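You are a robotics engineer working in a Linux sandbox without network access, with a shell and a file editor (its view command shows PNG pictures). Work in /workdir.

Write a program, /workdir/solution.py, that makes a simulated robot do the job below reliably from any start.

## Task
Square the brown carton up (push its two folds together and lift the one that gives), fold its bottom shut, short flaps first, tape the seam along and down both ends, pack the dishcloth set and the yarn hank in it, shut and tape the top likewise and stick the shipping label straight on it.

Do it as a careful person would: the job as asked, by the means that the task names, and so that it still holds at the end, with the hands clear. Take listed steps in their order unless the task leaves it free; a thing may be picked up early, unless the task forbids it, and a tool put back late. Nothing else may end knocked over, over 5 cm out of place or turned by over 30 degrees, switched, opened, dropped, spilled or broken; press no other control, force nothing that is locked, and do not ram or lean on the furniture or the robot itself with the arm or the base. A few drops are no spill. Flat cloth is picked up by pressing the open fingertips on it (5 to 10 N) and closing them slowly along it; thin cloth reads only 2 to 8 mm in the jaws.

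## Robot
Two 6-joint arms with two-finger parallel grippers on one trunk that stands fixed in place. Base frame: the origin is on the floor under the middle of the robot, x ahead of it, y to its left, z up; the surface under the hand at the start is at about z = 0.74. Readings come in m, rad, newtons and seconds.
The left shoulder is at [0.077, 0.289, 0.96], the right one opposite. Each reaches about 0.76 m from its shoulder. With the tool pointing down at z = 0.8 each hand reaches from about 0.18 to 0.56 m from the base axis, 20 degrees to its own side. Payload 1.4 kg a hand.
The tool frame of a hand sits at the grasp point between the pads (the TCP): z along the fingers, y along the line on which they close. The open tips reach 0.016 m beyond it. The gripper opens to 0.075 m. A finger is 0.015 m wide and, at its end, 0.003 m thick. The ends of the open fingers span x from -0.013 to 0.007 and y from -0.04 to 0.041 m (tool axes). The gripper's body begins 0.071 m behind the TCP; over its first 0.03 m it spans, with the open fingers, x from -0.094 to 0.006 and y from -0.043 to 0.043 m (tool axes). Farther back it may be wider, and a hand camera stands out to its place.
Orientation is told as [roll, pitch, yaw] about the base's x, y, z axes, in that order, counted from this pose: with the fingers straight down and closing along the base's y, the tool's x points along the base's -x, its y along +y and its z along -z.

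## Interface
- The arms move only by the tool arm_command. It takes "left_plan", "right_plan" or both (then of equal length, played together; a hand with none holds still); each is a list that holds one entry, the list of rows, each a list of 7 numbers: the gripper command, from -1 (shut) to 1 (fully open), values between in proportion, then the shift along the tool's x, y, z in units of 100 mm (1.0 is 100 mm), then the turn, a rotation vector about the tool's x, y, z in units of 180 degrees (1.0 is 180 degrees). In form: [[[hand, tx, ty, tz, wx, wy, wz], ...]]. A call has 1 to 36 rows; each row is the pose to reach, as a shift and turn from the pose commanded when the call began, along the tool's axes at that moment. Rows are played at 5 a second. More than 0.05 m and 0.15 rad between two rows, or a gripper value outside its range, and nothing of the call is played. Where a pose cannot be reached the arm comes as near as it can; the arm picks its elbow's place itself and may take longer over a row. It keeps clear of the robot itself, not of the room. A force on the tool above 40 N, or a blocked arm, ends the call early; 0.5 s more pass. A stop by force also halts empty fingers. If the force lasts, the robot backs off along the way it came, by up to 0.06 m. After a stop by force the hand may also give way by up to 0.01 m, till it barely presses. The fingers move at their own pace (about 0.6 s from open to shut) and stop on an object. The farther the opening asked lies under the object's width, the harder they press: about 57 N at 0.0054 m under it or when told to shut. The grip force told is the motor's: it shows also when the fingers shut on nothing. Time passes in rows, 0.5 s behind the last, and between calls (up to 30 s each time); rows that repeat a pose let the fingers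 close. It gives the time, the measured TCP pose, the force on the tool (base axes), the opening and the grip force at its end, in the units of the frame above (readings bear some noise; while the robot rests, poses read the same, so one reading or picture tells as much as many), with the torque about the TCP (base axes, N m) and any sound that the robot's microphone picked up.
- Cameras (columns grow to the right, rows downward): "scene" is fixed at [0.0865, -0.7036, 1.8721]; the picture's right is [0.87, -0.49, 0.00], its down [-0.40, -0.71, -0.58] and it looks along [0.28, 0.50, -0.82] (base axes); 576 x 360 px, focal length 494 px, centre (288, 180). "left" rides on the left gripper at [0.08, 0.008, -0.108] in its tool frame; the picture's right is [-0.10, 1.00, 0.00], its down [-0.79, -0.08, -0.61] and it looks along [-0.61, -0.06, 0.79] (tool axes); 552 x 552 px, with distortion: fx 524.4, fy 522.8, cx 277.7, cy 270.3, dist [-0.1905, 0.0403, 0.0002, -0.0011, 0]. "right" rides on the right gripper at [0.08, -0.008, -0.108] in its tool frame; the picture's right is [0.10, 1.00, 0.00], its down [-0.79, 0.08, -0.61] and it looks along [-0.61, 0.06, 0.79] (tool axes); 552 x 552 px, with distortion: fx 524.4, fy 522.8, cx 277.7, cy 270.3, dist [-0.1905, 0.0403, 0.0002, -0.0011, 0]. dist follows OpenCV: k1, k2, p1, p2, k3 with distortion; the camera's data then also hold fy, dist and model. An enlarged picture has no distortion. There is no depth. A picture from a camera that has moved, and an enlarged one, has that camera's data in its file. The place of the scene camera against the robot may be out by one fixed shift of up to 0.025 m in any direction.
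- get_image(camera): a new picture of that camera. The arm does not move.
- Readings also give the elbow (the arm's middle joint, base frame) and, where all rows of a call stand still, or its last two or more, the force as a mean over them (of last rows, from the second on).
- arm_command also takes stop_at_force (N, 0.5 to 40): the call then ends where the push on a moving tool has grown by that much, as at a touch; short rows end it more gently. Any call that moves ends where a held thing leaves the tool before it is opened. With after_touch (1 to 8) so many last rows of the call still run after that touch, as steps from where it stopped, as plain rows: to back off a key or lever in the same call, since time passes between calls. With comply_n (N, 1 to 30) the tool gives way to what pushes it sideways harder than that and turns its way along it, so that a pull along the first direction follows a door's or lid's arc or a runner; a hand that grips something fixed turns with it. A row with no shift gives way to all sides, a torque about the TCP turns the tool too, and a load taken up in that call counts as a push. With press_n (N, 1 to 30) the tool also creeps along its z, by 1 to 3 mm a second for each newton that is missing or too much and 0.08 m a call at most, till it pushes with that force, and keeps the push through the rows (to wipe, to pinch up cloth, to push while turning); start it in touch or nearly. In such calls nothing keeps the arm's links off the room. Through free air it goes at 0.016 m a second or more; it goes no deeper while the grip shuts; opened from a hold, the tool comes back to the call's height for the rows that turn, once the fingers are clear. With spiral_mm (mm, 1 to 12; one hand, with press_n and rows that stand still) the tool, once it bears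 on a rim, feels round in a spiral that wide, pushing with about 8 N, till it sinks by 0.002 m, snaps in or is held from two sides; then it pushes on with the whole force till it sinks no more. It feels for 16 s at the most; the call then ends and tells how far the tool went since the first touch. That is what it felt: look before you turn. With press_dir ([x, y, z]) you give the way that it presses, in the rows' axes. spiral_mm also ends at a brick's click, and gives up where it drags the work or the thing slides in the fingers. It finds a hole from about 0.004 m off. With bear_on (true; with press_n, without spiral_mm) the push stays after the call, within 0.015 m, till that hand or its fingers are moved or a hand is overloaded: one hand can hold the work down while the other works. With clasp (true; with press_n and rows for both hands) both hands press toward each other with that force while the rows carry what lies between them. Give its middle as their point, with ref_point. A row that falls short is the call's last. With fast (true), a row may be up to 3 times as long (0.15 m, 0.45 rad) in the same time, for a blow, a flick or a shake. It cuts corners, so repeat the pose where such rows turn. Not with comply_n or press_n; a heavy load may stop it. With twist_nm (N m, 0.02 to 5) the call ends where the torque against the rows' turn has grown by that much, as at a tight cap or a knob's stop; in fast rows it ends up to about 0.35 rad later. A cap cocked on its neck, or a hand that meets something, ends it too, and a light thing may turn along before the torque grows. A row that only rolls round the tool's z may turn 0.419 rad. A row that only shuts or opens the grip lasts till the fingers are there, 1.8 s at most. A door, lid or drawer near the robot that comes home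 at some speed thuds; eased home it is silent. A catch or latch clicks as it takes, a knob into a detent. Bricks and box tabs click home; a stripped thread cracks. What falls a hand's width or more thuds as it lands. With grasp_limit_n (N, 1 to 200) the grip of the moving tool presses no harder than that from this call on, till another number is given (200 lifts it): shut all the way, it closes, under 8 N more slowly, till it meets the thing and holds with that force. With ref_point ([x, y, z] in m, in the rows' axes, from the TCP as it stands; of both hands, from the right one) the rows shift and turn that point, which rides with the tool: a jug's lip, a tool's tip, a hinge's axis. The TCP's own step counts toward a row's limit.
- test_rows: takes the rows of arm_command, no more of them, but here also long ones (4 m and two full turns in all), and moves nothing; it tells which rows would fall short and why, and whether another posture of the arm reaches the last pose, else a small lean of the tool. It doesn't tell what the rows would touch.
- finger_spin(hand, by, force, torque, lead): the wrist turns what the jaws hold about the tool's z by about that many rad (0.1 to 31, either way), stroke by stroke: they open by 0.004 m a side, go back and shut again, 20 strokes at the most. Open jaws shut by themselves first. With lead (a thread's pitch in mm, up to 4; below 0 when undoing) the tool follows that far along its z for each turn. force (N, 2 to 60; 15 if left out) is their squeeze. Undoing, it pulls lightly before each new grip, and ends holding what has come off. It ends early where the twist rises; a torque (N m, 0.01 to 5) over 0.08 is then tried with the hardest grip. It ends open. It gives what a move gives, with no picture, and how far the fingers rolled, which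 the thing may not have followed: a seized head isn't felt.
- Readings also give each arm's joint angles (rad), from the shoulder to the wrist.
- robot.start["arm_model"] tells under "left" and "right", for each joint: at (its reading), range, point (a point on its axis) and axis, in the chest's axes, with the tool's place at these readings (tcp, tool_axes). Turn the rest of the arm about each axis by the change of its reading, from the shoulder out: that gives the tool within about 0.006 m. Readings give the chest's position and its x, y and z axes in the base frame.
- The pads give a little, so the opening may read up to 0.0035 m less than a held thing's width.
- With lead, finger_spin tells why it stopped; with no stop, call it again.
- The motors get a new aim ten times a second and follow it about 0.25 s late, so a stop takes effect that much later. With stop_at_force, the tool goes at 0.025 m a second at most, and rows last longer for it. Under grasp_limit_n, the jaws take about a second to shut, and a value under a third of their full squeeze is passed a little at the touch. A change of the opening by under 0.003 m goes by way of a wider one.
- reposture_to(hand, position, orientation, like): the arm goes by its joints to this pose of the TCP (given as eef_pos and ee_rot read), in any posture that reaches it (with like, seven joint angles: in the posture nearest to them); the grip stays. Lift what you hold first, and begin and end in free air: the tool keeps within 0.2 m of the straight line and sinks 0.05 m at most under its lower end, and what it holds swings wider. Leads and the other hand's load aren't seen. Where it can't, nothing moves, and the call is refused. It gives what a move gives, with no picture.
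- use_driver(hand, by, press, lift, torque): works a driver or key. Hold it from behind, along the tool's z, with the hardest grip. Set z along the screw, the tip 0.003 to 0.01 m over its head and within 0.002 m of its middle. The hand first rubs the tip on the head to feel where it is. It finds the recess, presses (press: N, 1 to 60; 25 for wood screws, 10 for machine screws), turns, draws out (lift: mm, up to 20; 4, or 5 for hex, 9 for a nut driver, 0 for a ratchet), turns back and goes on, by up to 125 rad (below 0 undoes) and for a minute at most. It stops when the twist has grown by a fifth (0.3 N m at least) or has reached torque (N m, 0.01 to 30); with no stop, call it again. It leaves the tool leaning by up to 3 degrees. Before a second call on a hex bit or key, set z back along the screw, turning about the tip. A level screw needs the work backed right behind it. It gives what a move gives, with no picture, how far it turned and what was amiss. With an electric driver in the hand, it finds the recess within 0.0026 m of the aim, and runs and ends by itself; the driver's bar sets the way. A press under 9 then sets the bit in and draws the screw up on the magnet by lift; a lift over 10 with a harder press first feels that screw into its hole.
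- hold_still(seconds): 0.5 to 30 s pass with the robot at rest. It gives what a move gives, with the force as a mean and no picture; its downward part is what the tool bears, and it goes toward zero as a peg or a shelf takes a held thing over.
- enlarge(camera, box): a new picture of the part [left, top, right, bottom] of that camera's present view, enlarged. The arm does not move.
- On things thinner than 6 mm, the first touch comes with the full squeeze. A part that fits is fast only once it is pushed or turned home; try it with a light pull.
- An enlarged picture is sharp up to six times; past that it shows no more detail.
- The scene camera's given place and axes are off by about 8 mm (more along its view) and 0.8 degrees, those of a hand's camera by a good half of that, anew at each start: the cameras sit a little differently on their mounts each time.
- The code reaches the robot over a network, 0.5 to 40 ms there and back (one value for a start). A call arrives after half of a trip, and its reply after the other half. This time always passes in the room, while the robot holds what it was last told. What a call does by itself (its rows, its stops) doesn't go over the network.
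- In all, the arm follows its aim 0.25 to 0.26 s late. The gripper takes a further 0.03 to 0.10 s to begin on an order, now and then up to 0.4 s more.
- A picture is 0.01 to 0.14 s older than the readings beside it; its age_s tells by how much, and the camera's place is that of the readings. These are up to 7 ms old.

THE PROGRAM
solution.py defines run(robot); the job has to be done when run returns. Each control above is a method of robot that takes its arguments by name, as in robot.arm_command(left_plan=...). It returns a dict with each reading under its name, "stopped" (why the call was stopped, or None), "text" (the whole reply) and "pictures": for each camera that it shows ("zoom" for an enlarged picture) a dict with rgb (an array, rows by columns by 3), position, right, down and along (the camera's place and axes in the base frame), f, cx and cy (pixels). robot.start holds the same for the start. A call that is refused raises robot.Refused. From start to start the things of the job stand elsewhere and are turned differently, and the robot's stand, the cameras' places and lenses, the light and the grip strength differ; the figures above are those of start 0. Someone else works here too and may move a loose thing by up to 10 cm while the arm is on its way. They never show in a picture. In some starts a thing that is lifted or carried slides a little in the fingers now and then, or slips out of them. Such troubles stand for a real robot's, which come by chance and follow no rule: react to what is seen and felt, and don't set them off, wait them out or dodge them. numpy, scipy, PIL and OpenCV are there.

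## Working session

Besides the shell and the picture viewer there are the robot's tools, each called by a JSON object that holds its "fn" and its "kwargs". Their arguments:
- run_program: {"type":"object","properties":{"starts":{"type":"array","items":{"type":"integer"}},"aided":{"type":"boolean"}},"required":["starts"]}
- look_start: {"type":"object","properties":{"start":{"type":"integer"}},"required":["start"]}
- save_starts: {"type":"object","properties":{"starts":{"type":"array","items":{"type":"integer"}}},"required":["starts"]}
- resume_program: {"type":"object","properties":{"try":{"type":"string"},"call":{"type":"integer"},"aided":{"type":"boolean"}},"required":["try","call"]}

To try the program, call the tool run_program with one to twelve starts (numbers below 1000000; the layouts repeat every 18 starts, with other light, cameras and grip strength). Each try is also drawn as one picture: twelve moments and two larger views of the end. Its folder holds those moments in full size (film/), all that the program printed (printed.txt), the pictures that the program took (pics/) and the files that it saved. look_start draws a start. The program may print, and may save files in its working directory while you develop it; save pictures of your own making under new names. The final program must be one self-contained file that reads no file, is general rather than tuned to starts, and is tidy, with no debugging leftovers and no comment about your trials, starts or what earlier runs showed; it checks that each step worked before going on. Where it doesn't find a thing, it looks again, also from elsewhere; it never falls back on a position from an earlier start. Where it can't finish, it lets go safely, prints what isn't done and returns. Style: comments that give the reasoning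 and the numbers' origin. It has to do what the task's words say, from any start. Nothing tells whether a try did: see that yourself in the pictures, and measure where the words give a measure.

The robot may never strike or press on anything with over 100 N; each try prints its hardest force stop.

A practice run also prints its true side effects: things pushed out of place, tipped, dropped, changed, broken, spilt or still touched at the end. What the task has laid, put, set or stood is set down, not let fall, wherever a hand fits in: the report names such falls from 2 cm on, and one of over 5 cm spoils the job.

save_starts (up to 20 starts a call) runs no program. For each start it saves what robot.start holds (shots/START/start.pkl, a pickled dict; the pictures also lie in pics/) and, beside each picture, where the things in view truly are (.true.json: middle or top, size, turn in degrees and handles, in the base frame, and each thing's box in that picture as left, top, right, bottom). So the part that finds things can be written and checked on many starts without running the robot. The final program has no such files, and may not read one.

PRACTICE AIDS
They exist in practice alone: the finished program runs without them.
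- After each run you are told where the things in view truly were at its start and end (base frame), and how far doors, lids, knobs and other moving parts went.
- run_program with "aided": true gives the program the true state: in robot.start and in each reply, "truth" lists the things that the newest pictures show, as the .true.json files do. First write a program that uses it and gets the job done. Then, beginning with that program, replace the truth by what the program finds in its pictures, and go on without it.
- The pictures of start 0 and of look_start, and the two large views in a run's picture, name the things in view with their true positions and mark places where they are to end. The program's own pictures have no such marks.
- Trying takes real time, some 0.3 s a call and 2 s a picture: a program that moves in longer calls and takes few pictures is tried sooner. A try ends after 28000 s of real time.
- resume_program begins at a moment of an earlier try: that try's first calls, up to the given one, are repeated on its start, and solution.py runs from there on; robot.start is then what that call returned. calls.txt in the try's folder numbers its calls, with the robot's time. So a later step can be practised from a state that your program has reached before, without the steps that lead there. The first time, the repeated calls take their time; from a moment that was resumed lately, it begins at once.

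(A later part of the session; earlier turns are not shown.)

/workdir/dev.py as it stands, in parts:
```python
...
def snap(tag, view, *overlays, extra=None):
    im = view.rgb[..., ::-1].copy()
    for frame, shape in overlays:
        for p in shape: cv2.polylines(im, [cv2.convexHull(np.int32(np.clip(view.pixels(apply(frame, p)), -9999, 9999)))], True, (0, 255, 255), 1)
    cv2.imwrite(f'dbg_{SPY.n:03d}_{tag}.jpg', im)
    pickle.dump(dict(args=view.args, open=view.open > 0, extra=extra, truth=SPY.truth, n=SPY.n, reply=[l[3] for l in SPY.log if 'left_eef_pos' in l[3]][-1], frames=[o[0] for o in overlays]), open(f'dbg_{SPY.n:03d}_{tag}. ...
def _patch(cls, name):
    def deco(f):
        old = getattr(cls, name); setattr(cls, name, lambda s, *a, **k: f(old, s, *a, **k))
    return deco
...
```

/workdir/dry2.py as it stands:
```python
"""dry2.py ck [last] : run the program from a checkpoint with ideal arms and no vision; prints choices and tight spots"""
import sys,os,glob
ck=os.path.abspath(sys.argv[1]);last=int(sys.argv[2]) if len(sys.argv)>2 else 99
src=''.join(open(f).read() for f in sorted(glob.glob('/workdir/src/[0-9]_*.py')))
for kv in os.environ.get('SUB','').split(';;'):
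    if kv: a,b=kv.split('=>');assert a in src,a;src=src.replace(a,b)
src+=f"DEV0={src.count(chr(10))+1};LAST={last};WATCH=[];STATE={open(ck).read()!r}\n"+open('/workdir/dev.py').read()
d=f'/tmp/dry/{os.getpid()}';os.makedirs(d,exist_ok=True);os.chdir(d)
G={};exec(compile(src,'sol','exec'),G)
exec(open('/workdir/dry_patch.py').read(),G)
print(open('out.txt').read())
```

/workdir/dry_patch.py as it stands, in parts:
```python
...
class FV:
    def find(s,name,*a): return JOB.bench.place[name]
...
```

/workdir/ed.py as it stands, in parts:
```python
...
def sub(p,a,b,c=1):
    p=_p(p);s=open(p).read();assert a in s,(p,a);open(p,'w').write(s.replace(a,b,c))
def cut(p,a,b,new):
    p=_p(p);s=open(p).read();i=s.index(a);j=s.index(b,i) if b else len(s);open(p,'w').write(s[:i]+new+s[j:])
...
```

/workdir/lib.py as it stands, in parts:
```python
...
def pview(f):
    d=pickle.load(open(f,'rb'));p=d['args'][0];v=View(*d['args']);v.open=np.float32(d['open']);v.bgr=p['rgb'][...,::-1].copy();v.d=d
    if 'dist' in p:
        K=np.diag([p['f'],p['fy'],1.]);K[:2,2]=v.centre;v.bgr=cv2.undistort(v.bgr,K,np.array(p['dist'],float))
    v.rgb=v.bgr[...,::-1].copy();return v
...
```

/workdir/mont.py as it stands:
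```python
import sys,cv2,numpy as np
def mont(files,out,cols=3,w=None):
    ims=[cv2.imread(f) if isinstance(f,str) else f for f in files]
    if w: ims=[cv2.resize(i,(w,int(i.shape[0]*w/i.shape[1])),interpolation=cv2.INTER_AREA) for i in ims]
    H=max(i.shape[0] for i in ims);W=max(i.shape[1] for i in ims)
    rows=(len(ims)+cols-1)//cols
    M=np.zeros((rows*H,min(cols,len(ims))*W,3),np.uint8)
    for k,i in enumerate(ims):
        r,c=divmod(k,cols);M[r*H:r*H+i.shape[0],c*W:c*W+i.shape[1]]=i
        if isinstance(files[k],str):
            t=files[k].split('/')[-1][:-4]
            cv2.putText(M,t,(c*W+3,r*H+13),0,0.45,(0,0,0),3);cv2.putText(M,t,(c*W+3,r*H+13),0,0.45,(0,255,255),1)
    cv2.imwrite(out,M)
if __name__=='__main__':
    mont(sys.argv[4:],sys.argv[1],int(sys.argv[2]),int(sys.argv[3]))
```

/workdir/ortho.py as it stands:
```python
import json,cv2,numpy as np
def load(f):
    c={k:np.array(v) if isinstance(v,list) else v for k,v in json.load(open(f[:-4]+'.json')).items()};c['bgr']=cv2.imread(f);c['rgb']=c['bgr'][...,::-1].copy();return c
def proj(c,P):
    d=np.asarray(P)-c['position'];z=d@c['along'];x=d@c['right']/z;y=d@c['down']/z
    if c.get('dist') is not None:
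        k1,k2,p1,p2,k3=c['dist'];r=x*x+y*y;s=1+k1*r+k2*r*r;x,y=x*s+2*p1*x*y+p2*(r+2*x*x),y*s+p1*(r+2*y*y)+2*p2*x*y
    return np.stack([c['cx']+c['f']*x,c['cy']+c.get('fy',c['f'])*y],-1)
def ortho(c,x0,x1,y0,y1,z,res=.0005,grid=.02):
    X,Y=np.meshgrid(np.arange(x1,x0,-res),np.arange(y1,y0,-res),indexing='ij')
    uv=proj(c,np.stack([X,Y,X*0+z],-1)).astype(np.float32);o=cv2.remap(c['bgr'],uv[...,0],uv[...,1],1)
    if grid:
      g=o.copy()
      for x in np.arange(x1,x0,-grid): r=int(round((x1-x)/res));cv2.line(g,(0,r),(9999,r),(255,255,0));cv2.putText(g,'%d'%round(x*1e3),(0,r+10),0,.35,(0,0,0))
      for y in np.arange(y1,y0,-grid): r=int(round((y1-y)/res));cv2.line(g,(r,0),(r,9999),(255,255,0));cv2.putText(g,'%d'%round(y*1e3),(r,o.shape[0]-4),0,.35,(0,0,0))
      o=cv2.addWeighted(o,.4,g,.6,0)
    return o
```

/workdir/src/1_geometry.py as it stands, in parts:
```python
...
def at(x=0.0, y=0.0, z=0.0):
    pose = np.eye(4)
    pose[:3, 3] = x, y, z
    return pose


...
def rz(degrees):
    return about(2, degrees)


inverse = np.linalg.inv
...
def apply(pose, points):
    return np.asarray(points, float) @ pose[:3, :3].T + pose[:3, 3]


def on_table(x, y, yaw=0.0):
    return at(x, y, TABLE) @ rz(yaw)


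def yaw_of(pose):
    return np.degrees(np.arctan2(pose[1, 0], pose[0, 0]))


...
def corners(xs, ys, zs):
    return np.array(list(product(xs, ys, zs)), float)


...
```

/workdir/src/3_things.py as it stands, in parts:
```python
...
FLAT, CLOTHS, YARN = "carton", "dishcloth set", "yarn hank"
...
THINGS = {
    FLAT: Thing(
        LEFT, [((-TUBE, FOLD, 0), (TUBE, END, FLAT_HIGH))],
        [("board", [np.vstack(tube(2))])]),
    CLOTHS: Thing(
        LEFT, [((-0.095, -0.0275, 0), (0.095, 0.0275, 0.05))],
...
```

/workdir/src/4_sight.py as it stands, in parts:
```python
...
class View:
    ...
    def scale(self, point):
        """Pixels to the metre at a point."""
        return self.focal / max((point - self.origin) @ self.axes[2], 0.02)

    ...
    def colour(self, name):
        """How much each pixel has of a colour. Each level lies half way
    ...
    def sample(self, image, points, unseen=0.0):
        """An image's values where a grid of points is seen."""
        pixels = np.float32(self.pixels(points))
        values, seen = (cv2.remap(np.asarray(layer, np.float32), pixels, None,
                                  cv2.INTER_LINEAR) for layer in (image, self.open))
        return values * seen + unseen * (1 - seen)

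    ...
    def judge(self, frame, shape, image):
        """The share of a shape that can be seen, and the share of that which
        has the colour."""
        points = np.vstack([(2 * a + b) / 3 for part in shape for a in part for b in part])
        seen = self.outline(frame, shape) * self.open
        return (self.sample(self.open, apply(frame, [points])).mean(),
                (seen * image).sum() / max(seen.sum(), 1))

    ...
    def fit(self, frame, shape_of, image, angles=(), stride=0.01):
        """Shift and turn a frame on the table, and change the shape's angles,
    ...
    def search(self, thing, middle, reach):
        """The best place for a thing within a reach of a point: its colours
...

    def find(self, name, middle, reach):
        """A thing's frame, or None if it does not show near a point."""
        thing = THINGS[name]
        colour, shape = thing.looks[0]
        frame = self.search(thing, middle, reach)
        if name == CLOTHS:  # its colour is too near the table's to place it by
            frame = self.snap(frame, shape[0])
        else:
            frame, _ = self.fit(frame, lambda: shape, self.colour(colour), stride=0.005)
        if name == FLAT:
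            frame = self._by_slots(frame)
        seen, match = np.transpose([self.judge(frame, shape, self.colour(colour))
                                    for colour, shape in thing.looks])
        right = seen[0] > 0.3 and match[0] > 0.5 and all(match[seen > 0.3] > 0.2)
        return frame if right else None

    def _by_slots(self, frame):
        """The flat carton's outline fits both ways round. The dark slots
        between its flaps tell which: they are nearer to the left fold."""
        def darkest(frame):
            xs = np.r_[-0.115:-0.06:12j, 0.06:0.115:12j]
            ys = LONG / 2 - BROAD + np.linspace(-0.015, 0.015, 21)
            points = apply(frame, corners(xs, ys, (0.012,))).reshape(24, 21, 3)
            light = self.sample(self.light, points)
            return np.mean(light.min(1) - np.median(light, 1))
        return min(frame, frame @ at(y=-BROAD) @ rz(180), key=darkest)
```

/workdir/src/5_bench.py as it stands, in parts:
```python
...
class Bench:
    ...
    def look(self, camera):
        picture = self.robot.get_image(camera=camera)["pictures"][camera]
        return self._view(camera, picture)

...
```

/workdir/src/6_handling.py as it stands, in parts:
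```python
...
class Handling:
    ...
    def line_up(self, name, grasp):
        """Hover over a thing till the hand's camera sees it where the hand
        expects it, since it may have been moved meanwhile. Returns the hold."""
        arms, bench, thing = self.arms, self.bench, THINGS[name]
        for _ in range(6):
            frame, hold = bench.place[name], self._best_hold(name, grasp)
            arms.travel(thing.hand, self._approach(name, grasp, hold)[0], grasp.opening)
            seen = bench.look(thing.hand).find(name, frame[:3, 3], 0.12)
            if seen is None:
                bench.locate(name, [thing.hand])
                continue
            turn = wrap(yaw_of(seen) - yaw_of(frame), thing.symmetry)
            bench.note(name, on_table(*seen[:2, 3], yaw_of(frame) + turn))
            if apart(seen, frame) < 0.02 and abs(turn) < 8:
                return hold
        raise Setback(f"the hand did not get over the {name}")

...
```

```bash
cd /workdir && cat src/9_job.py; cat dev.py; cat build.py; cat pr.sh w.sh; cat /tmp/t3.py; cat lib.py
```

```text
# ------------------------------------------------------------------- the job

def lack(distance, wanted):
    return max(wanted - distance, 0)


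class Job:
    def __init__(self, robot):
        self.arms = arms = Arms(robot)
        self.bench = bench = Bench(robot, arms)
        self.handling = Handling(arms, bench)
        self.carton = Carton(arms, bench)
        self.taping = Taping(arms, bench, self.handling)
        self.labelling = Labelling(arms, bench, self.handling)
        self.spot = self.flat_spot = None

    def steps(self):
        return [
            ("finding the things", self.bench.survey),
            ("making room", self.make_room),
            ("laying the flat carton ready", self.lay_ready),
            ("squaring the carton up", self.square_up),
            ("turning it bottom up", self.turn_bottom_up),
            ("folding the bottom shut", partial(self.fold_shut, BOTTOM_UP, 125)),
            ("turning it for the gun", partial(self.turn, BOTTOM_UP, TAPING_YAW)),
            ("taping the bottom", partial(self.tape, BOTTOM_UP)),
            ("turning it back", partial(self.turn, BOTTOM_UP, 0)),
            ("turning it top up", self.turn_top_up),
            ("packing the dishcloth set", partial(self.pack, CLOTHS, -1)),
            ("packing the yarn hank", partial(self.pack, YARN, 1)),
            ("folding the top shut", partial(self.fold_shut, TOP_UP, 112)),
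            ("turning it for the gun", partial(self.turn, TOP_UP, TAPING_YAW)),
            ("taping the top", partial(self.tape, TOP_UP)),
            ("turning it back", partial(self.turn, TOP_UP, -15)),
            ("sticking the label on", self.label),
        ]

    def _air(self, points, names=(GUN, LABEL, "leaflet")):
        return min(block.distance(points).min()
                   for name in names for block in self.arms.room[name])

    def _choose_spot(self):
        """Where the carton is to be shut and taped: as near as the table, the
        gun, the feeder and the leaflet allow to (0.42, -0.02), where both
        arms have the most to spare in their joints."""
        def cost(spot):
            point = spot[:3, 3]
            x, y, _ = point
            crowding = (lack(self._air(point, [GUN]), 0.16) + lack(self._air(point, [LABEL]), 0.2)
                        + lack(self._air(point, ["leaflet"]), 0.2)
                        + lack(x - self.bench.near_edge, 0.115))
            return 5 * crowding + np.hypot(x - 0.42, y + 0.02)
        spots = [on_table(x, y, np.degrees(np.arctan2(y, x))) for x, y in product(
            np.arange(0.36, 0.52, 0.01), np.arange(-0.12, 0.13, 0.01))]
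        self.spot = min(spots, key=cost)

    def _choose_flat_spot(self):
        """Where the flat carton is to be opened: near the spot, with room for
        the right hand beside it."""
        outline = corners(np.r_[-TUBE:TUBE:7j], np.r_[FOLD:END:7j], (0,))

        def cost(frame):
            hand = self.carton.at_right_fold(frame, 10, 0, 0.02)
            gap = self.arms.gaps(RIGHT, joints_of(RIGHT, hand)[0], 0,
                                 (FLAT, CLOTHS, YARN, "table", "arm")).min()
            crowding = (lack(self._air(apply(frame, outline)), 0.025) + lack(gap, 0.02)
                        + lack(frame[0, 3] - self.bench.near_edge, 0.1))
            return 8 * crowding + apart(frame, at(y=0.08) @ self.spot)
        self.flat_spot = min((on_table(x, y) for x, y in product(
            np.arange(0.34, 0.53, 0.015), np.arange(-0.05, 0.25, 0.015))), key=cost)

    def make_room(self):
        """Move the items out of the way of the carton and the left hand."""
        self._choose_spot()
        self._choose_flat_spot()
        dbg('spots', xy(self.spot), xy(self.flat_spot))  # dev
        needed = [Block(self.spot, (-0.14, -0.14, 0), (0.14, 0.14, 0.1)),
                  Block(self.flat_spot, (-TUBE, FOLD, 0), (TUBE, 0.18, 0.1)),
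                  Block(self.flat_spot, (-0.02, 0, 0), (0.1, 0.27, 0.1))]
        plan = corners(np.r_[-0.095:0.095:7j], (-0.027, 0.027), (0,))
        for name in (CLOTHS, YARN):
            points = apply(self.bench.place[name], plan)
            if min(block.distance(points).min() for block in needed) < 0.01:
                self.handling.shift_item(name, needed)

    def lay_ready(self):
        for _ in range(6):
            self.bench.locate(FLAT)
            frame = self.bench.carton
            if apart(frame, self.flat_spot) < 0.02 and abs(yaw_of(frame)) < 6:
                return
            self.carton.slide(self.flat_spot)
        raise Setback("the flat carton did not slide")

    def square_up(self):
        angle = 0
        for _ in range(5):
            if angle < 20:
                self.carton.push_folds_together()
            else:
                self.carton.fold_over(angle)
            angle, = self.bench.see_carton(tube, (45 if angle < 20 else 88,))
            if angle > 78:
                return
        raise Setback("the carton did not stay square")

    def turn_bottom_up(self):
        self.carton.carry(self.spot, HINGE, TUBE)
        self.bench.note_carton(self.spot, standing(BOTTOM_UP))
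        self.bench.see_carton(partial(standing, BOTTOM_UP))

    def fold_shut(self, height, farthest):
        self.carton.fold_short_flaps(height, farthest)
        self.bench.see_carton(partial(standing, height), (70,))
        self.carton.fold_long_flaps(height)
        self.flaps = 52
        self.bench.see_carton(partial(standing, height, 85, 52, 52))

    def turn(self, height, yaw):
        shape_of = partial(standing, height, 88, self.flaps, self.flaps)
        self.carton.carry(self.spot @ rz(yaw), height - 0.04)
        self.bench.note_carton(self.spot @ rz(yaw), shape_of())
        self.bench.see_carton(shape_of)

    def tape(self, height):
        top = self.bench.carton @ at(z=height)
        self.taping.hold_shut(top)
        self.flaps = 90
        self.bench.note_carton(self.bench.carton, standing(height, 90, 90, 90))
        self.taping.take_gun()
        self.taping.lay(top)
        self.taping.put_gun_back()
        self.bench.see_carton(partial(standing, height, 90, 90, 90))

    def turn_top_up(self):
        for height, new_height, shape_of in ((TUBE, HINGE, lying_shut),
                                             (HINGE, DEEP / 2 + 0.002, partial(standing, TOP_UP))):
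            self.carton.carry(self.open_spot, height, new_height)
            self.bench.note_carton(self.open_spot, shape_of())
            self.bench.see_carton(shape_of)

    def pack(self, name, side):
        if not self.handling.within_reach(name, UPRIGHT_GRASP):
            self.handling.shift_item(name, [])
        self.handling.pack(name, side)
        self.bench.see_carton(partial(standing, TOP_UP))

    def label(self):
        self.labelling.stick(self.bench.carton @ at(z=TOP_UP))
        self.bench.see_carton(partial(standing, TOP_UP, 90, 90, 90))


# ======================= dev harness (not part of the solution) ==============
import pickle, builtins, traceback, time, base64, zlib, io
np.set_printoptions(precision=3, suppress=True, linewidth=200)
_out = open('out.txt', 'w')
class Spy:
    def __init__(s, robot, n):
        s.r, s.n, s.start, s.Refused, s.truth, s.log, s.t = robot, n, robot.start, robot.Refused, {}, [], 0
        s.note('start', robot.start)
    def note(s, name, r):
        for t in r.get('truth') or []: s.truth[t['name'].replace('brown carton ', '')] = gauged(dict(t, n=s.n))
        s.t = r.get('t', s.t)
        s.log.append((s.n, name, where(), {k: v for k, v in r.items() if k not in ('pictures', 'arm_model')}))
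        for k, v in r.items():
            if 'out of reach' in k or (k in ('stopped', 'heard') and v): dbg('!!', where(), k[:22], str(v)[:130])
    def __getattr__(s, name):
        def call(**k):
            s.n += 1
            try: r = getattr(s.r, name)(**k)
            except s.Refused as e: dbg('REFUSED', name, where(), e); raise
            s.note(name, r); return r
        return call
JOB = None
def gauged(t):
    G = getattr(JOB, 'gauge', None)
    if G is not None:
        if 'centre' in t: t['centre'] = apply(G, t['centre']).round(3).tolist()
        if 'handles' in t: t['handles'] = apply(G, t['handles']).round(3).tolist()
        if t.get('yaw') is not None: t['yaw'] = round(float(t['yaw'] + yaw_of(G)), 1)
    return t
def find_gauge(job):
    P = [(t['handles'][0][:2] if 'handles' in t else t['centre'][:2], f[:2, 3]) for n, f in job.bench.place.items() if (t := SPY.truth.get({GUN: 'red tape gun', LABEL: 'shipping label', FLAT: 'brown carton'}.get(n, n)))]
    if len(P) < 2: return
    a, b = (np.array(P) @ (1, 1j)).T; w = np.vdot(a - a.mean(), b - b.mean()); w /= abs(w); s = b.mean() - w * a.mean(); job.gauge = at(s.real, s.imag) @ rz(np.degrees(np.angle(w)))
    dbg('gauge', np.round(1000 * (b.mean() - a.mean())), np.degrees(np.angle(w)), 'res', (1000 * (b - w * a - s)).round())
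    for t in SPY.truth.values(): gauged(t)
def where():
    return '>'.join(f'{f.name}:{f.lineno}' for f in traceback.extract_stack() if f.filename == traceback.extract_stack()[-1].filename and f.lineno < DEV0 and f.name not in ('_play', 'move', '_command'))[-70:]
SPY = None
def dbg(*a): builtins.print(f'[{SPY.n if SPY else 0}]', *[round(x, 4) if isinstance(x, (float, np.floating)) else x for x in a], file=_out, flush=True)
def xy(f): return None if f is None else (round(float(f[0, 3]), 3), round(float(f[1, 3]), 3), round(float(yaw_of(f)), 1))
def true(name='carton'):
    T = SPY.truth
    if name == 'carton':
        c = T.get('brown carton', {}); now = lambda k: round(T[k]['now']) if T.get(k, {}).get('n') == SPY.n else '-'
        m = [T[k]['centre'] for k in ('left wall', 'right wall') if T.get(k, {}).get('n') == SPY.n]
        mid = None if len(m) < 2 else (*np.mean(m, 0).round(3).tolist(), round(float(np.degrees(np.arctan2(m[1][0] - m[0][0], m[0][1] - m[1][1]))), 1))
        ws = [w for w in (now('left wall'), now('right wall')) if w != '-'] or ['-']
        return ('T ' + (f"mid{mid} " if mid else '') + (f"fw{c['centre']}{c['yaw']:.0f} t{c.get('tilt')} " if c.get('n') == SPY.n else '') + f"wall {ws[0]} " + ' '.join(e[0] + str([now(f'{k} {e} flap') for k in ('left', 'right', 'front', 'back')]).replace("'", '') for e in ('bottom', 'top'))).replace(', ', ',').replace('(0.', '(.').replace('[0.', '[.').replace(',0.', ',.')
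    t = T.get({'tape gun': 'red tape gun', 'label': 'shipping label'}.get(name, name))
    return t and ('T', t['handles'][0] if 'handles' in t else t['centre'], t['yaw'], t['tilt'], '' if t['n'] == SPY.n else 'old')
def snap(tag, view, *overlays, extra=None):
    im = view.rgb[..., ::-1].copy()
    for frame, shape in overlays:
        for p in shape: cv2.polylines(im, [cv2.convexHull(np.int32(np.clip(view.pixels(apply(frame, p)), -9999, 9999)))], True, (0, 255, 255), 1)
    cv2.imwrite(f'dbg_{SPY.n:03d}_{tag}.jpg', im)
    pickle.dump(dict(args=view.args, open=view.open > 0, extra=extra, truth=SPY.truth, n=SPY.n, reply=[l[3] for l in SPY.log if 'left_eef_pos' in l[3]][-1], frames=[o[0] for o in overlays]), open(f'dbg_{SPY.n:03d}_{tag}.pkl', 'wb'))
def _patch(cls, name):
    def deco(f):
        old = getattr(cls, name); setattr(cls, name, lambda s, *a, **k: f(old, s, *a, **k))
    return deco
@_patch(View, '__init__')
def _(old, s, p, *a):
    old(s, p, *a); s.rgb = p['rgb'].copy(); s.args = (p, np.copy(a[0]), a[1])
    if 'dist' in p:
        K = np.diag([p['f'], p['fy'], 1.]); K[:2, 2] = s.centre; s.rgb = cv2.undistort(s.rgb, K, np.array(p['dist'], float))
@_patch(View, 'find')
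def _(old, s, name, *a):
    f = old(s, name, *a); dbg('find', name, 'hand' if s.size[0] > 400 else 'scene', xy(f), str(true(name))[:75])
    snap('find_' + name[:4], s, *([(f, l[1]) for l in THINGS[name].looks] if f is not None else []), extra=(name, *a)); return f
_warned = set()
@_patch(Arms, '_command')
def _(old, s, hand, pose, push):
    q, m = s.solve(hand, pose)
    if m < -.002 and (SPY.n // 10, where(), hand) not in _warned: _warned.add((SPY.n // 10, where(), hand)); dbg('WARN reach', where(), hand, q.round(2), m)
    return old(s, hand, pose, push)
@_patch(Arms, '_route')
def _(old, s, hand, goal, opening):
    t = time.process_time(); r = old(s, hand, goal, opening); g = s.gaps(hand, r, opening)
    names = [n for n, b in s.room.items() for _ in b] + ['arm']; ends = s.gaps(hand, np.array([s.joints(hand), goal]), opening).min(0)
    bad = np.minimum(ends, .02) - g.min(0)
    if bad.max() > .006 or g.min() < 0: i = g.min(0).argmin(); dbg('WARN route', where(), hand, names[i], g.min(), 'ends', ends[i], len(r), time.process_time() - t)
    return r
@_patch(Arms, 'choose')
def _(old, s, hand, options, poses_of, opening=None, touching=(), *a, **k):
    t = time.process_time(); o = old(s, hand, options, poses_of, opening, touching, *a, **k); q = joints_of(hand, poses_of(*o))[0]; m = s.solve(hand, poses_of(*o))[1]; g = s.gaps(hand, q, opening, touching)
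    names = [n for n, b in s.room.items() for _ in b] + ['arm']
    dbg('WARN' if min(m.min() / .3, g.min() / AIR) < .15 else '', 'choose', where().split('>')[-1], hand[0], [round(float(v), 3) if np.ndim(v) == 0 else xy(v) for v in o], 'spare %.2f gap %.3f' % (m.min(), g.min()), names[g.reshape(-1, g.shape[-1]).min(0).argmin()], '%.1fs' % (time.process_time() - t)); return o
@_patch(Arms, '_play')
def _(old, s, commands, **o):
    import re
    w = where()
    if o or not (WATCH and re.search(WATCH[0], w)): return old(s, commands, **o)
    k = int(WATCH[1])
    for i in range(0, len(commands), k):
        try: old(s, commands[i:i + k])
        finally:
            b = JOB.bench
            for cam in WATCH[2:] or ['scene']:
                v = b.zoom(b.carton[:3, 3] + (0, 0, .1), .5, ()) if cam == 'scene' else b.look(cam)
                cv2.imwrite(f'w_{SPY.n:03d}.jpg', v.rgb[..., ::-1])
            dbg('w', w.split('>')[-1], *[f"{h[0]}{(1000 * s.tips(h, b.carton)).round().astype(int)}{np.round(s.reply[h + '_force']).astype(int)}".replace('  ', ' ').replace('  ', ' ') for h in SIDE], true())
class _P(pickle.Pickler):
    def persistent_id(s, o): return 'robot' if o is SPY else o.__name__ if isinstance(o, type) and globals().get(o.__name__) is o else None
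class _U(pickle.Unpickler):
    def persistent_load(s, k): return SPY if k == 'robot' else globals()[k]
def run(robot):
    global SPY, JOB
    if STATE:
        n, first, blob = pickle.loads(zlib.decompress(base64.b64decode(STATE))); SPY = Spy(robot, n)
        job = _U(io.BytesIO(blob)).load(); job.arms.reply = robot.start
    else: SPY = Spy(robot, 0); first = 0; job = Job(SPY)
    JOB = job
    if not hasattr(job, 'open_spot'): job.open_spot = on_table(.4, .05)
    if not hasattr(job, 'taping'): job.taping = Taping(job.arms, job.bench, job.handling); job.labelling = Labelling(job.arms, job.bench, job.handling)
    try:
        for i, (what, step) in enumerate(job.steps()):
            if i < first: continue
            if i > first:
                SPY.hold_still(seconds=.5); f = io.BytesIO(); sc = job.bench.scene; keep = sc.__dict__; rp = job.arms.reply
                sc.__dict__ = {k: v for k, v in keep.items() if k != 'args' and np.size(v) < 99}; job.arms.reply = None; _P(f).dump(job); sc.__dict__ = keep; job.arms.reply = rp
                open(f'ck{i}', 'wb').write(base64.b64encode(zlib.compress(pickle.dumps((SPY.n, i, f.getvalue())))))
            dbg('== STEP', i, what, 't', SPY.t, 'cpu %.0f' % time.process_time())
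            if i > LAST: break
            step()
            if i == 0: find_gauge(job)
        dbg('== DONE t', SPY.t, true())
    except Exception as e: dbg('== FAILED', repr(e), true(), '' if isinstance(e, Setback) else traceback.format_exc()[-900:])
    finally: pickle.dump(SPY.log, open('log.pkl', 'wb'))
"""build.py final | build.py [last step] [checkpoint file]; lines ending in '# dev' are dropped from the final build"""
import sys,glob,os
src=''.join(open(f).read() for f in sorted(glob.glob('src/[0-9]_*.py')))
if sys.argv[1:]==['final']:
    src=''.join(l for l in src.splitlines(True) if not l.rstrip().endswith('# dev')).rstrip()+'\n'
else:
    last=int(sys.argv[1]) if len(sys.argv)>1 else 99
    src+=f"DEV0={src.count(chr(10))+1};LAST={last};WATCH={os.environ.get('W','').split()};STATE={open(sys.argv[2]).read() if len(sys.argv)>2 else None!r}\n"+open('dev.py').read()+(open(os.environ['X']).read() if 'X' in os.environ else '')
compile(src,'solution.py','exec');open('solution.py','w').write(src)
# static check: undefined globals and unknown attributes
import dis,builtins,types,ast,os,numpy,cv2
def walk(c):
    yield c
    for k in c.co_consts:
        if isinstance(k,types.CodeType): yield from walk(k)
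top=compile(src,'solution.py','exec');ins=[(c,i) for c in walk(top) for i in dis.get_instructions(c)]
G={i.argval for c,i in ins if i.opname in('STORE_NAME','STORE_GLOBAL')}|set(dir(builtins))|{'__annotations__'}
from scipy.spatial.transform import Rotation
from scipy.spatial import cKDTree
A=G|{i.argval for c,i in ins if i.opname=='STORE_ATTR'}|{n.target.id for n in ast.walk(ast.parse(src)) if isinstance(n,ast.AnnAssign)}
for o in (numpy,numpy.ndarray,numpy.linalg,numpy.random,numpy.random.Generator,cv2,dict,list,set,str,Rotation,cKDTree): A|=set(dir(o))
A|=set('arm_command reposture_to get_image enlarge hold_still test_rows Refused x fun detectAndCompute pt knnMatch queryIdx trainIdx dump'.split())
N=src.count('\n',0,src.find('DEV0=')) if 'DEV0=' in src else 1e9
for c,i in ins:
    if c.co_firstlineno<N and i.positions.lineno and i.positions.lineno<N and (i.opname in('LOAD_GLOBAL','LOAD_NAME') and i.argval not in G or i.opname in('LOAD_ATTR','LOAD_METHOD') and i.argval not in A): print('UNKNOWN',i.argval,c.co_name,i.positions.lineno)
#!/bin/bash
# pr.sh [grep regex] [width]: out.txt of all starts of the latest run (RUN=prefix to choose)
P=${RUN:-$(ls runs | sort -V | tail -1 | cut -d_ -f1)}
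for d in $(ls -d runs/${P}* | sort -V); do echo "#### $d"; grep -E "${1:-.}" $d/out.txt | cut -c1-${2:-190}; done
#!/bin/bash
# w.sh cols width sed-range [glob]: montage of watch pictures of the latest run
R=${RUN:-$(ls -d runs/* | sort -V | tail -1)}; rm -f v/a.png
python3 mont.py v/a.png ${1:-4} ${2:-400} $(ls $R/${4:-w_*}.jpg | sed -n "${3:-p}")
import sys;sys.path.insert(0,'/workdir')
from lib import *
ims=[]
for f in sys.argv[2:]:
    v=pview(f);ims.append(np.hstack([cv2.imread(f[:-3]+'jpg')]+[cv2.cvtColor(np.uint8(255*v.colour(c)*(.5+.5*v.open)+40*(1-v.open)),cv2.COLOR_GRAY2BGR) for c in sys.argv[1].split(',')]))
w=max(i.shape[1] for i in ims)
cv2.imwrite('v/a.png',np.vstack([cv2.copyMakeBorder(i,0,0,0,w-i.shape[1],0) for i in ims]))
"""dev: import the program's parts"""
import glob,json,pickle,os,sys
os.chdir('/workdir')
exec(''.join(open(f).read() for f in sorted(glob.glob('src/[0-9]_*.py'))))
from ortho import load
from mont import mont
np.set_printoptions(precision=3,suppress=True,linewidth=200)
def view(f,off=0,tint=None):
    p=load(f);v=View(p,np.zeros(3)+off,tint);v.bgr=p['bgr']
    if 'dist' in p:
        K=np.diag([p['f'],p['fy'],1.]);K[:2,2]=v.centre;v.bgr=cv2.undistort(v.bgr,K,p['dist'])
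    return v
def draw(v,frame,shape,col=(0,255,255)):
    for p in shape: cv2.polylines(v.bgr,[cv2.convexHull(np.int32(np.clip(v.pixels(apply(frame,p)),-9999,9999)))],True,col,1)
def xy(f): return None if f is None else (round(float(f[0,3]),3),round(float(f[1,3]),3),round(float(yaw_of(f)),1))
def truth0(n):
    T={}
    for k in('scene','left','right'):
        for t in json.load(open(f'shots/{n}/pics/000_{k}.true.json'))['things']:T[t['name']]=t
    return T
def true_frame(T,thing):
    k={'carton':'brown carton','tape gun':'red tape gun','label':'shipping label'}.get(thing.name,thing.name)
    if k not in T: return None
    t=T[k]
    if thing.name=='tape gun': return on_table(*t['handles'][0][:2],t['yaw'])
    return on_table(*t['centre'][:2],t['yaw']+(90 if thing.name in('carton','label') else 0))
def pview(f):
    d=pickle.load(open(f,'rb'));p=d['args'][0];v=View(*d['args']);v.open=np.float32(d['open']);v.bgr=p['rgb'][...,::-1].copy();v.d=d
    if 'dist' in p:
        K=np.diag([p['f'],p['fy'],1.]);K[:2,2]=v.centre;v.bgr=cv2.undistort(v.bgr,K,np.array(p['dist'],float))
    v.rgb=v.bgr[...,::-1].copy();return v
def dbg(*a,**k): pass
snap=true=dbg
```

```bash
cd /workdir && RUN=059 ./pr.sh . 170 | tail -32; rm -f v/a.png; python3 /tmp/t3.py mint,wheels runs/059_start0/dbg_309_find_dish.pkl
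```

```text
[295] carton (0.404, 0.053, -0.5) [] iou 0.957 T mid(.402,.05,.818,.8) fw[.402,.05,.895]-89 t180 wall 90 b[90,90,90,90] t[0,0,-1,1]
[295]  choose carry:1558 l [50.0, 57.0, -1.0] spare 0.16 gap 0.014 dishcloth set 0.3s
[295]  choose carry:1558 r [50.0, 51.0, -1.0] spare 0.29 gap 0.028 robot 0.3s
[300] clamp 0.2264 [-0.004  0.113  0.075] [ 0.002 -0.113  0.078]
[306] carton (0.406, 0.049, -0.0) [] iou 0.949 T fw[.479,.05,.792]-89 t90 wall 90 b[90,-,90,90] t[2,1,-1,1]
[307] == STEP 10 packing the dishcloth set t 683.3 cpu 6
[307]  choose _best_hold:1259 l [0.0, (0.0, 0.0, 180.0)] spare 0.39 gap 0.051 robot 0.0s
[307]  choose _best_hold:1259 l [0.0, (0.0, 0.0, 180.0)] spare 0.39 gap 0.051 robot 0.0s
[309] find dishcloth set hand None ('T', [0.301, 0.369, 0.765], 91.1, 0, '')
[311] find dishcloth set scene (0.303, 0.372, -90.0) ('T', [0.301, 0.369, 0.765], 91.1, 0, '')
[312] find dishcloth set scene (0.303, 0.368, -89.0) ('T', [0.301, 0.369, 0.765], 91.1, 0, '')
[312]  choose _best_hold:1259 l [0.0, (0.0, 0.0, 180.0)] spare 0.42 gap 0.051 robot 0.0s
[314] find dishcloth set hand None ('T', [0.301, 0.369, 0.765], 91.1, 0, '')
[316] find dishcloth set scene (0.303, 0.372, -89.0) ('T', [0.301, 0.369, 0.765], 91.1, 0, '')
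[317] find dishcloth set scene (0.303, 0.368, -89.0) ('T', [0.301, 0.369, 0.765], 91.1, 0, '')
[317]  choose _best_hold:1259 l [0.0, (0.0, 0.0, 180.0)] spare 0.42 gap 0.051 robot 0.0s
[319] find dishcloth set hand None ('T', [0.301, 0.369, 0.765], 91.1, 0, '')
[321] find dishcloth set scene (0.303, 0.368, -89.0) ('T', [0.301, 0.369, 0.765], 91.1, 0, '')
[322] find dishcloth set scene (0.303, 0.368, -89.0) ('T', [0.301, 0.369, 0.765], 91.1, 0, '')
[322]  choose _best_hold:1259 l [0.0, (0.0, 0.0, 180.0)] spare 0.42 gap 0.051 robot 0.0s
[324] find dishcloth set hand None ('T', [0.301, 0.369, 0.765], 91.1, 0, '')
[326] find dishcloth set scene (0.303, 0.372, -89.0) ('T', [0.301, 0.369, 0.765], 91.1, 0, '')
[327] find dishcloth set scene (0.303, 0.368, -89.0) ('T', [0.301, 0.369, 0.765], 91.1, 0, '')
[327]  choose _best_hold:1259 l [0.0, (0.0, 0.0, 180.0)] spare 0.42 gap 0.051 robot 0.0s
[329] find dishcloth set hand None ('T', [0.301, 0.369, 0.765], 91.1, 0, '')
[331] find dishcloth set scene (0.303, 0.368, -89.0) ('T', [0.301, 0.369, 0.765], 91.1, 0, '')
[332] find dishcloth set scene (0.303, 0.368, -89.0) ('T', [0.301, 0.369, 0.765], 91.1, 0, '')
[332]  choose _best_hold:1259 l [0.0, (0.0, 0.0, 180.0)] spare 0.42 gap 0.051 robot 0.0s
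[334] find dishcloth set hand None ('T', [0.301, 0.369, 0.765], 91.1, 0, '')
[336] find dishcloth set scene (0.303, 0.372, -89.0) ('T', [0.301, 0.369, 0.765], 91.1, 0, '')
[337] find dishcloth set scene (0.303, 0.368, -89.0) ('T', [0.301, 0.369, 0.765], 91.1, 0, '')
[337] == FAILED Setback('the hand did not get over the dishcloth set') T fw[.479,.05,.792]-89 t90 wall 90 b[90,-,-,-] t[2,-,-1,1] 
```

View /workdir/v/a.png

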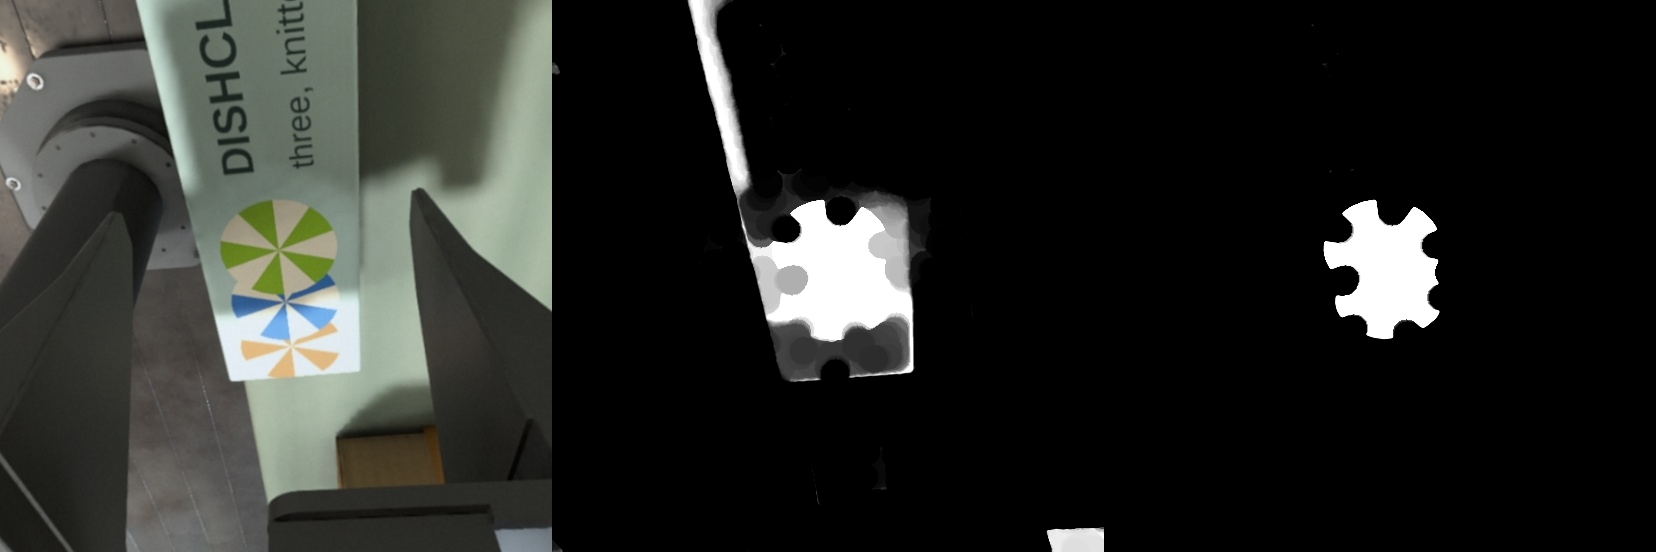

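```bash
cd /workdir && cat ed.py && cat > /tmp/e.py <<'EOF'
from ed import *
cut(4,'    def find(self, name, middle, reach):','    def _by_slots(self, frame):','''    def find(self, name, middle, reach):
        """A thing's frame, or None if it does not show near a point."""
        return self.settle(name, self.search(THINGS[name], middle, reach))

    def settle(self, name, frame):
        """A thing's exact frame from a rough one, or None if it is not there."""
        looks = [(shape, self.colour(colour)) for colour, shape in THINGS[name].looks]
        shape, image = looks[0]
        if name == CLOTHS:  # its colour is too near the table's to place it by
            frame = self.centre_on(self.snap(frame, shape[0]), *looks[1])
        else:
            frame, _ = self.fit(frame, lambda: shape, image, stride=0.005)
        if name == FLAT:
            frame = self._by_slots(frame)
        seen, match = np.transpose([self.judge(frame, *look) for look in looks])
        match = match[seen > 0.3]
        return frame if seen[0] > 0.3 and match.max() > 0.55 and match.min() > 0.15 else None

    def centre_on(self, frame, shape, image):
        """Shift a frame along its x till a shape lies in the middle of a colour."""
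        shifts = np.arange(-0.06, 0.061, 0.002)
        points = np.vstack(shape).mean(0) + corners(shifts, (-0.008, 0, 0.008), (0,))
        weights = self.sample(image, apply(frame, [points]), unseen=np.nan).reshape(-1, 3).sum(1)
        shift = np.nansum(weights * shifts) / (np.nansum(weights) + 1e-6)
        hidden = np.isnan(weights[abs(shifts - shift) < 0.03]).any()
        return frame if hidden else frame @ at(shift)

''')
sub(4,'''        weights = self.sample(image, apply(frame, [points]), unseen=np.nan).reshape(-1, 3).sum(1)
        shift = np.nansum(weights * shifts) / (np.nansum(weights) + 1e-6)
        hidden = np.isnan(weights[abs(shifts - shift) < 0.03]).any()
        return frame if hidden else frame @ at(shift)
''','''        points = apply(frame, points).reshape(-1, 3, 3)
        shift = np.average(shifts, weights=self.sample(image, points).sum(1) + 1e-6)
        whole = self.sample(self.open, points)[abs(shifts - shift) < 0.03].all()
        return frame @ at(shift) if whole else frame
''')
sub(6,'''            seen = bench.look(thing.hand).find(name, frame[:3, 3], 0.12)
            if seen is None:
''','''            seen = bench.look(thing.hand).settle(name, frame)
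            if seen is None:
''')
EOF
PYTHONPATH=. python3 /tmp/e.py
python3 - <<'EOF'
import re
s=open('/workdir/dev.py').read()
s=s.replace("@_patch(View, 'find')","@_patch(View, 'settle')")
open('/workdir/dev.py','w').write(s)
EOF
cat > /tmp/t5.py <<'EOF'
import sys;sys.path.insert(0,'/workdir')
from lib import *
for f in sorted(glob.glob('runs/0[45]*/dbg_*find_dish.pkl'))[::3]:
    try: v=pview(f)
    except Exception as e: continue
    t=v.d['truth'].get('dishcloth set')
    if not t: continue
    fr=on_table(*t['centre'][:2],t['yaw']+180)
    ex=v.d['extra']
    a=v.settle(CLOTHS,fr@at(.012,.008)@rz(4)) if v.size[0]>400 else v.find(*ex)
    e=lambda a: None if a is None else (1000*(inverse(fr)@a)[:2,3]).round().tolist()+[round(yaw_of(inverse(fr)@a))]
    print(f[5:28],v.size[0],round(v.scale(fr[:3,3])),e(a),e(v.d['frames'][0]) if v.d['frames'] else None)
EOF
python3 /tmp/t5.py 2>&1 | tail -45
```

```text
import glob
def _p(p): return glob.glob(f'/workdir/src/{p}_*.py')[0] if isinstance(p,int) else p
def sub(p,a,b,c=1):
    p=_p(p);s=open(p).read();assert a in s,(p,a);open(p,'w').write(s.replace(a,b,c))
def cut(p,a,b,new):
    p=_p(p);s=open(p).read();i=s.index(a);j=s.index(b,i) if b else len(s);open(p,'w').write(s[:i]+new+s[j:])
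def add(p,new): open(_p(p),'a').write(new)
048_start0/dbg_076_find 360 1030 [0.0, 20.0, 1] [-2.0, 20.0, 1]
049_start13/dbg_106_fin 360 432 [-32.0, -15.0, -1] [-50.0, -15.0, -1]
050_start0/dbg_089_find 360 1023 [-3.0, 3.0, 0] [-4.0, 3.0, 0]
050_start13/dbg_093_fin 360 1024 [-5.0, 1.0, -1] [-9.0, 1.0, -1]
059_start0/dbg_311_find 360 453 [-7.0, 3.0, -1] [-3.0, 3.0, -1]
059_start0/dbg_316_find 360 453 [-8.0, 3.0, 0] [-3.0, 3.0, 0]
059_start0/dbg_321_find 360 453 [-7.0, 2.0, 0] [1.0, 2.0, 0]
059_start0/dbg_326_find 360 453 [-8.0, 3.0, 0] [-3.0, 3.0, 0]
059_start0/dbg_331_find 360 453 [-7.0, 2.0, 0] [1.0, 2.0, 0]
059_start0/dbg_336_find 360 453 [-8.0, 3.0, 0] [-3.0, 3.0, 0]
```

```bash
cd /workdir && sed -i "s/\[::3\]/[:12]/; s#runs/0\[45\]\*#runs/05[0-9]*#" /tmp/t5.py && python3 /tmp/t5.py 2>&1 | tail -12; cat /tmp/reg.py | head -40; ls runs/059_start0/ck*; W='pack:\d+>pack:\d+$ 8' python3 build.py 11 runs/059_start0/ck10; python3 dry2.py runs/059_start0/ck10 11 | cut -c1-170 | tail -20
```

```text
050_start0/dbg_088_find 360 473 [-7.0, 2.0, 0] [-4.0, 2.0, 0]
050_start0/dbg_089_find 360 1023 [-3.0, 3.0, 0] [-4.0, 3.0, 0]
050_start0/dbg_101_find 552 2550 [-4.0, -4.0, 0] [-4.0, -4.0, -1]
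050_start13/dbg_092_fin 360 431 [-13.0, 0.0, -1] [-30.0, 1.0, -1]
050_start13/dbg_093_fin 360 1024 [-5.0, 1.0, -1] [-9.0, 1.0, -1]
050_start13/dbg_105_fin 552 2514 [-3.0, 1.0, 0] [-3.0, 1.0, 0]
059_start0/dbg_309_find 552 2586 [2.0, 5.0, 0] None
059_start0/dbg_311_find 360 453 [-7.0, 3.0, -1] [-3.0, 3.0, -1]
059_start0/dbg_312_find 360 1030 [-3.0, 2.0, 0] [1.0, 2.0, 0]
059_start0/dbg_314_find 552 2600 [2.0, 7.0, 0] None
059_start0/dbg_316_find 360 453 [-8.0, 3.0, 0] [-3.0, 3.0, 0]
059_start0/dbg_317_find 360 1030 [-3.0, 2.0, 0] [1.0, 2.0, 0]
"""re-run find on saved dbg pickles"""
import sys;sys.path.insert(0,'/workdir')
from lib import *
for f in sys.argv[1:]:
    v=pview(f);name,mid,reach=v.d['extra'];F=v.find(name,mid,reach)
    t=v.d['truth'].get({'tape gun':'red tape gun','label':'shipping label','carton':'brown carton'}.get(name,name))
    c=t and (t['handles'][0] if 'handles' in t else t['centre'])
    print(f[5:-4],v.size[0],None if F is None else (1000*(F[:2,3]-c[:2])).round() if t else xy(F),F is not None and t and round(wrap(yaw_of(F)-t['yaw'],90),1))
runs/059_start0/ck10
[307] == STEP 10 packing the dishcloth set t 0 cpu 1
[307]  choose _best_hold:1270 l [0.0, (0.0, 0.0, 180.0)] spare 0.39 gap 0.051 robot 0.0s
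[307]  choose _best_hold:1270 l [0.0, (0.0, 0.0, 180.0)] spare 0.39 gap 0.051 robot 0.0s
[308] == FAILED AttributeError("'FV' object has no attribute 'settle'") T wall 00 Traceback (most recent call last):
  File "sol", line 2094, in run
  File "sol", line 1962, in pack
  File "sol", line 1360, in pack
  File "sol", line 1313, in take_item
  File "sol", line 1299, in take
  File "sol", line 1285, in line_up
AttributeError: 'FV' object has no attribute 'settle'
```

```bash
cd /workdir && cat dry_patch.py dry2.py
```

```text
class Fake:
    class Refused(Exception): pass
    start={'stopped':None,'text':'',**{h+k:[0,0,0] for h in SIDE for k in('_force','_moment')}}
    def __getattr__(s,n):
        def f(**k):
            rows=max([len(v[0]) for kk,v in k.items() if kk.endswith('_plan')]+[0]);return dict(s.start,t=SPY.t+rows/5+.5)
        return f
Arms.pose=lambda s,h:s.aim[h];Arms._anchor=lambda s,h:None
def _op(s,h):
    w=where()
    return .022 if 'take_gun' in w or s.load[h].weight>4 else .003 if h==RIGHT else .052
Arms.opening=_op
WORST={}
@_patch(Arms,'_command')
def _(old,s,hand,pose,push):
    r=old(s,hand,pose,push);names=[n for n,b in s.room.items() for _ in b]+['arm']
    w=where().split('>');w=[x for x in w if x.split(':')[0] not in('<dictcomp>','<listcomp>','<lambda>')]
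    g=s.gaps(hand,s.joints(hand),None,(FLAT,'table',CLOTHS,YARN,GUN,LABEL) if any('take' in x for x in w) else (FLAT,'table'));m=s.solve(hand,pose)[1]
    if not any('travel' in x for x in w[-1:]) and FLAT in names: g[names.index(FLAT)]=1
    k=(SPY.step,'>'.join(w[-2:]),hand);e=WORST.setdefault(k,[9,None,9,None])
    if m<e[0]: e[:2]=m,s.joints(hand).round(2)
    if g.min()<e[2]: e[2:]=g.min(),names[g.argmin()]
    return r
_dbg=dbg
def dbg(*a):
    if a[0]=='== STEP': SPY.step=a[1]
    if a[0] in('WARN','','WARN route','spots','shift') or str(a[0]).startswith('=='): _dbg(*a)
true=lambda *a:'T wall 00'
snap=lambda *a,**k:None
class FV:
    def find(s,name,*a): return JOB.bench.place[name]
Bench.look=Bench.zoom=lambda s,*a,**k:FV()
def _see(s,shape_of,angles=(),hands=SIDE):
    s.carton_view(hands);s.note_carton(s.carton,shape_of(*angles));return angles
Bench.see_carton=_see
exec(open('/workdir/dry_extra.py').read()) if __import__('os').path.exists('/workdir/dry_extra.py') else 0
run(Fake())
for k,e in WORST.items():
    if e[0]<.05 or e[2]<.008: _dbg('TIGHT',*k,'spare %.2f'%e[0],e[1] if e[0]<.05 else '','gap %.3f'%e[2],e[3])
"""dry2.py ck [last] : run the program from a checkpoint with ideal arms and no vision; prints choices and tight spots"""
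import sys,os,glob
ck=os.path.abspath(sys.argv[1]);last=int(sys.argv[2]) if len(sys.argv)>2 else 99
src=''.join(open(f).read() for f in sorted(glob.glob('/workdir/src/[0-9]_*.py')))
for kv in os.environ.get('SUB','').split(';;'):
    if kv: a,b=kv.split('=>');assert a in src,a;src=src.replace(a,b)
src+=f"DEV0={src.count(chr(10))+1};LAST={last};WATCH=[];STATE={open(ck).read()!r}\n"+open('/workdir/dev.py').read()
d=f'/tmp/dry/{os.getpid()}';os.makedirs(d,exist_ok=True);os.chdir(d)
G={};exec(compile(src,'sol','exec'),G)
exec(open('/workdir/dry_patch.py').read(),G)
print(open('out.txt').read())
```

```bash
cd /workdir && sed -i 's/^Bench.look=Bench.zoom/FV.settle=FV.find\nBench.look=Bench.zoom/' dry_patch.py; python3 dry2.py runs/059_start0/ck10 11 | cut -c1-170 | tail -12
```

```text
[307] == STEP 10 packing the dishcloth set t 0 cpu 1
[307]  choose _best_hold:1270 l [0.0, (0.0, 0.0, 180.0)] spare 0.39 gap 0.051 robot 0.0s
[307]  choose _best_hold:1270 l [0.0, (0.0, 0.0, 180.0)] spare 0.39 gap 0.051 robot 0.0s
[318] == STEP 11 packing the yarn hank t 27.7 cpu 3
[318]  choose _best_hold:1270 l [0.0, (0.0, 0.0, 180.0)] spare 0.12 gap 0.025 robot 0.0s
[318]  choose _best_hold:1270 l [0.0, (0.0, 0.0, 180.0)] spare 0.12 gap 0.025 robot 0.0s
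[331] == STEP 12 folding the top shut t 64.6 cpu 15
[331] == DONE t 64.6 T wall 00
```

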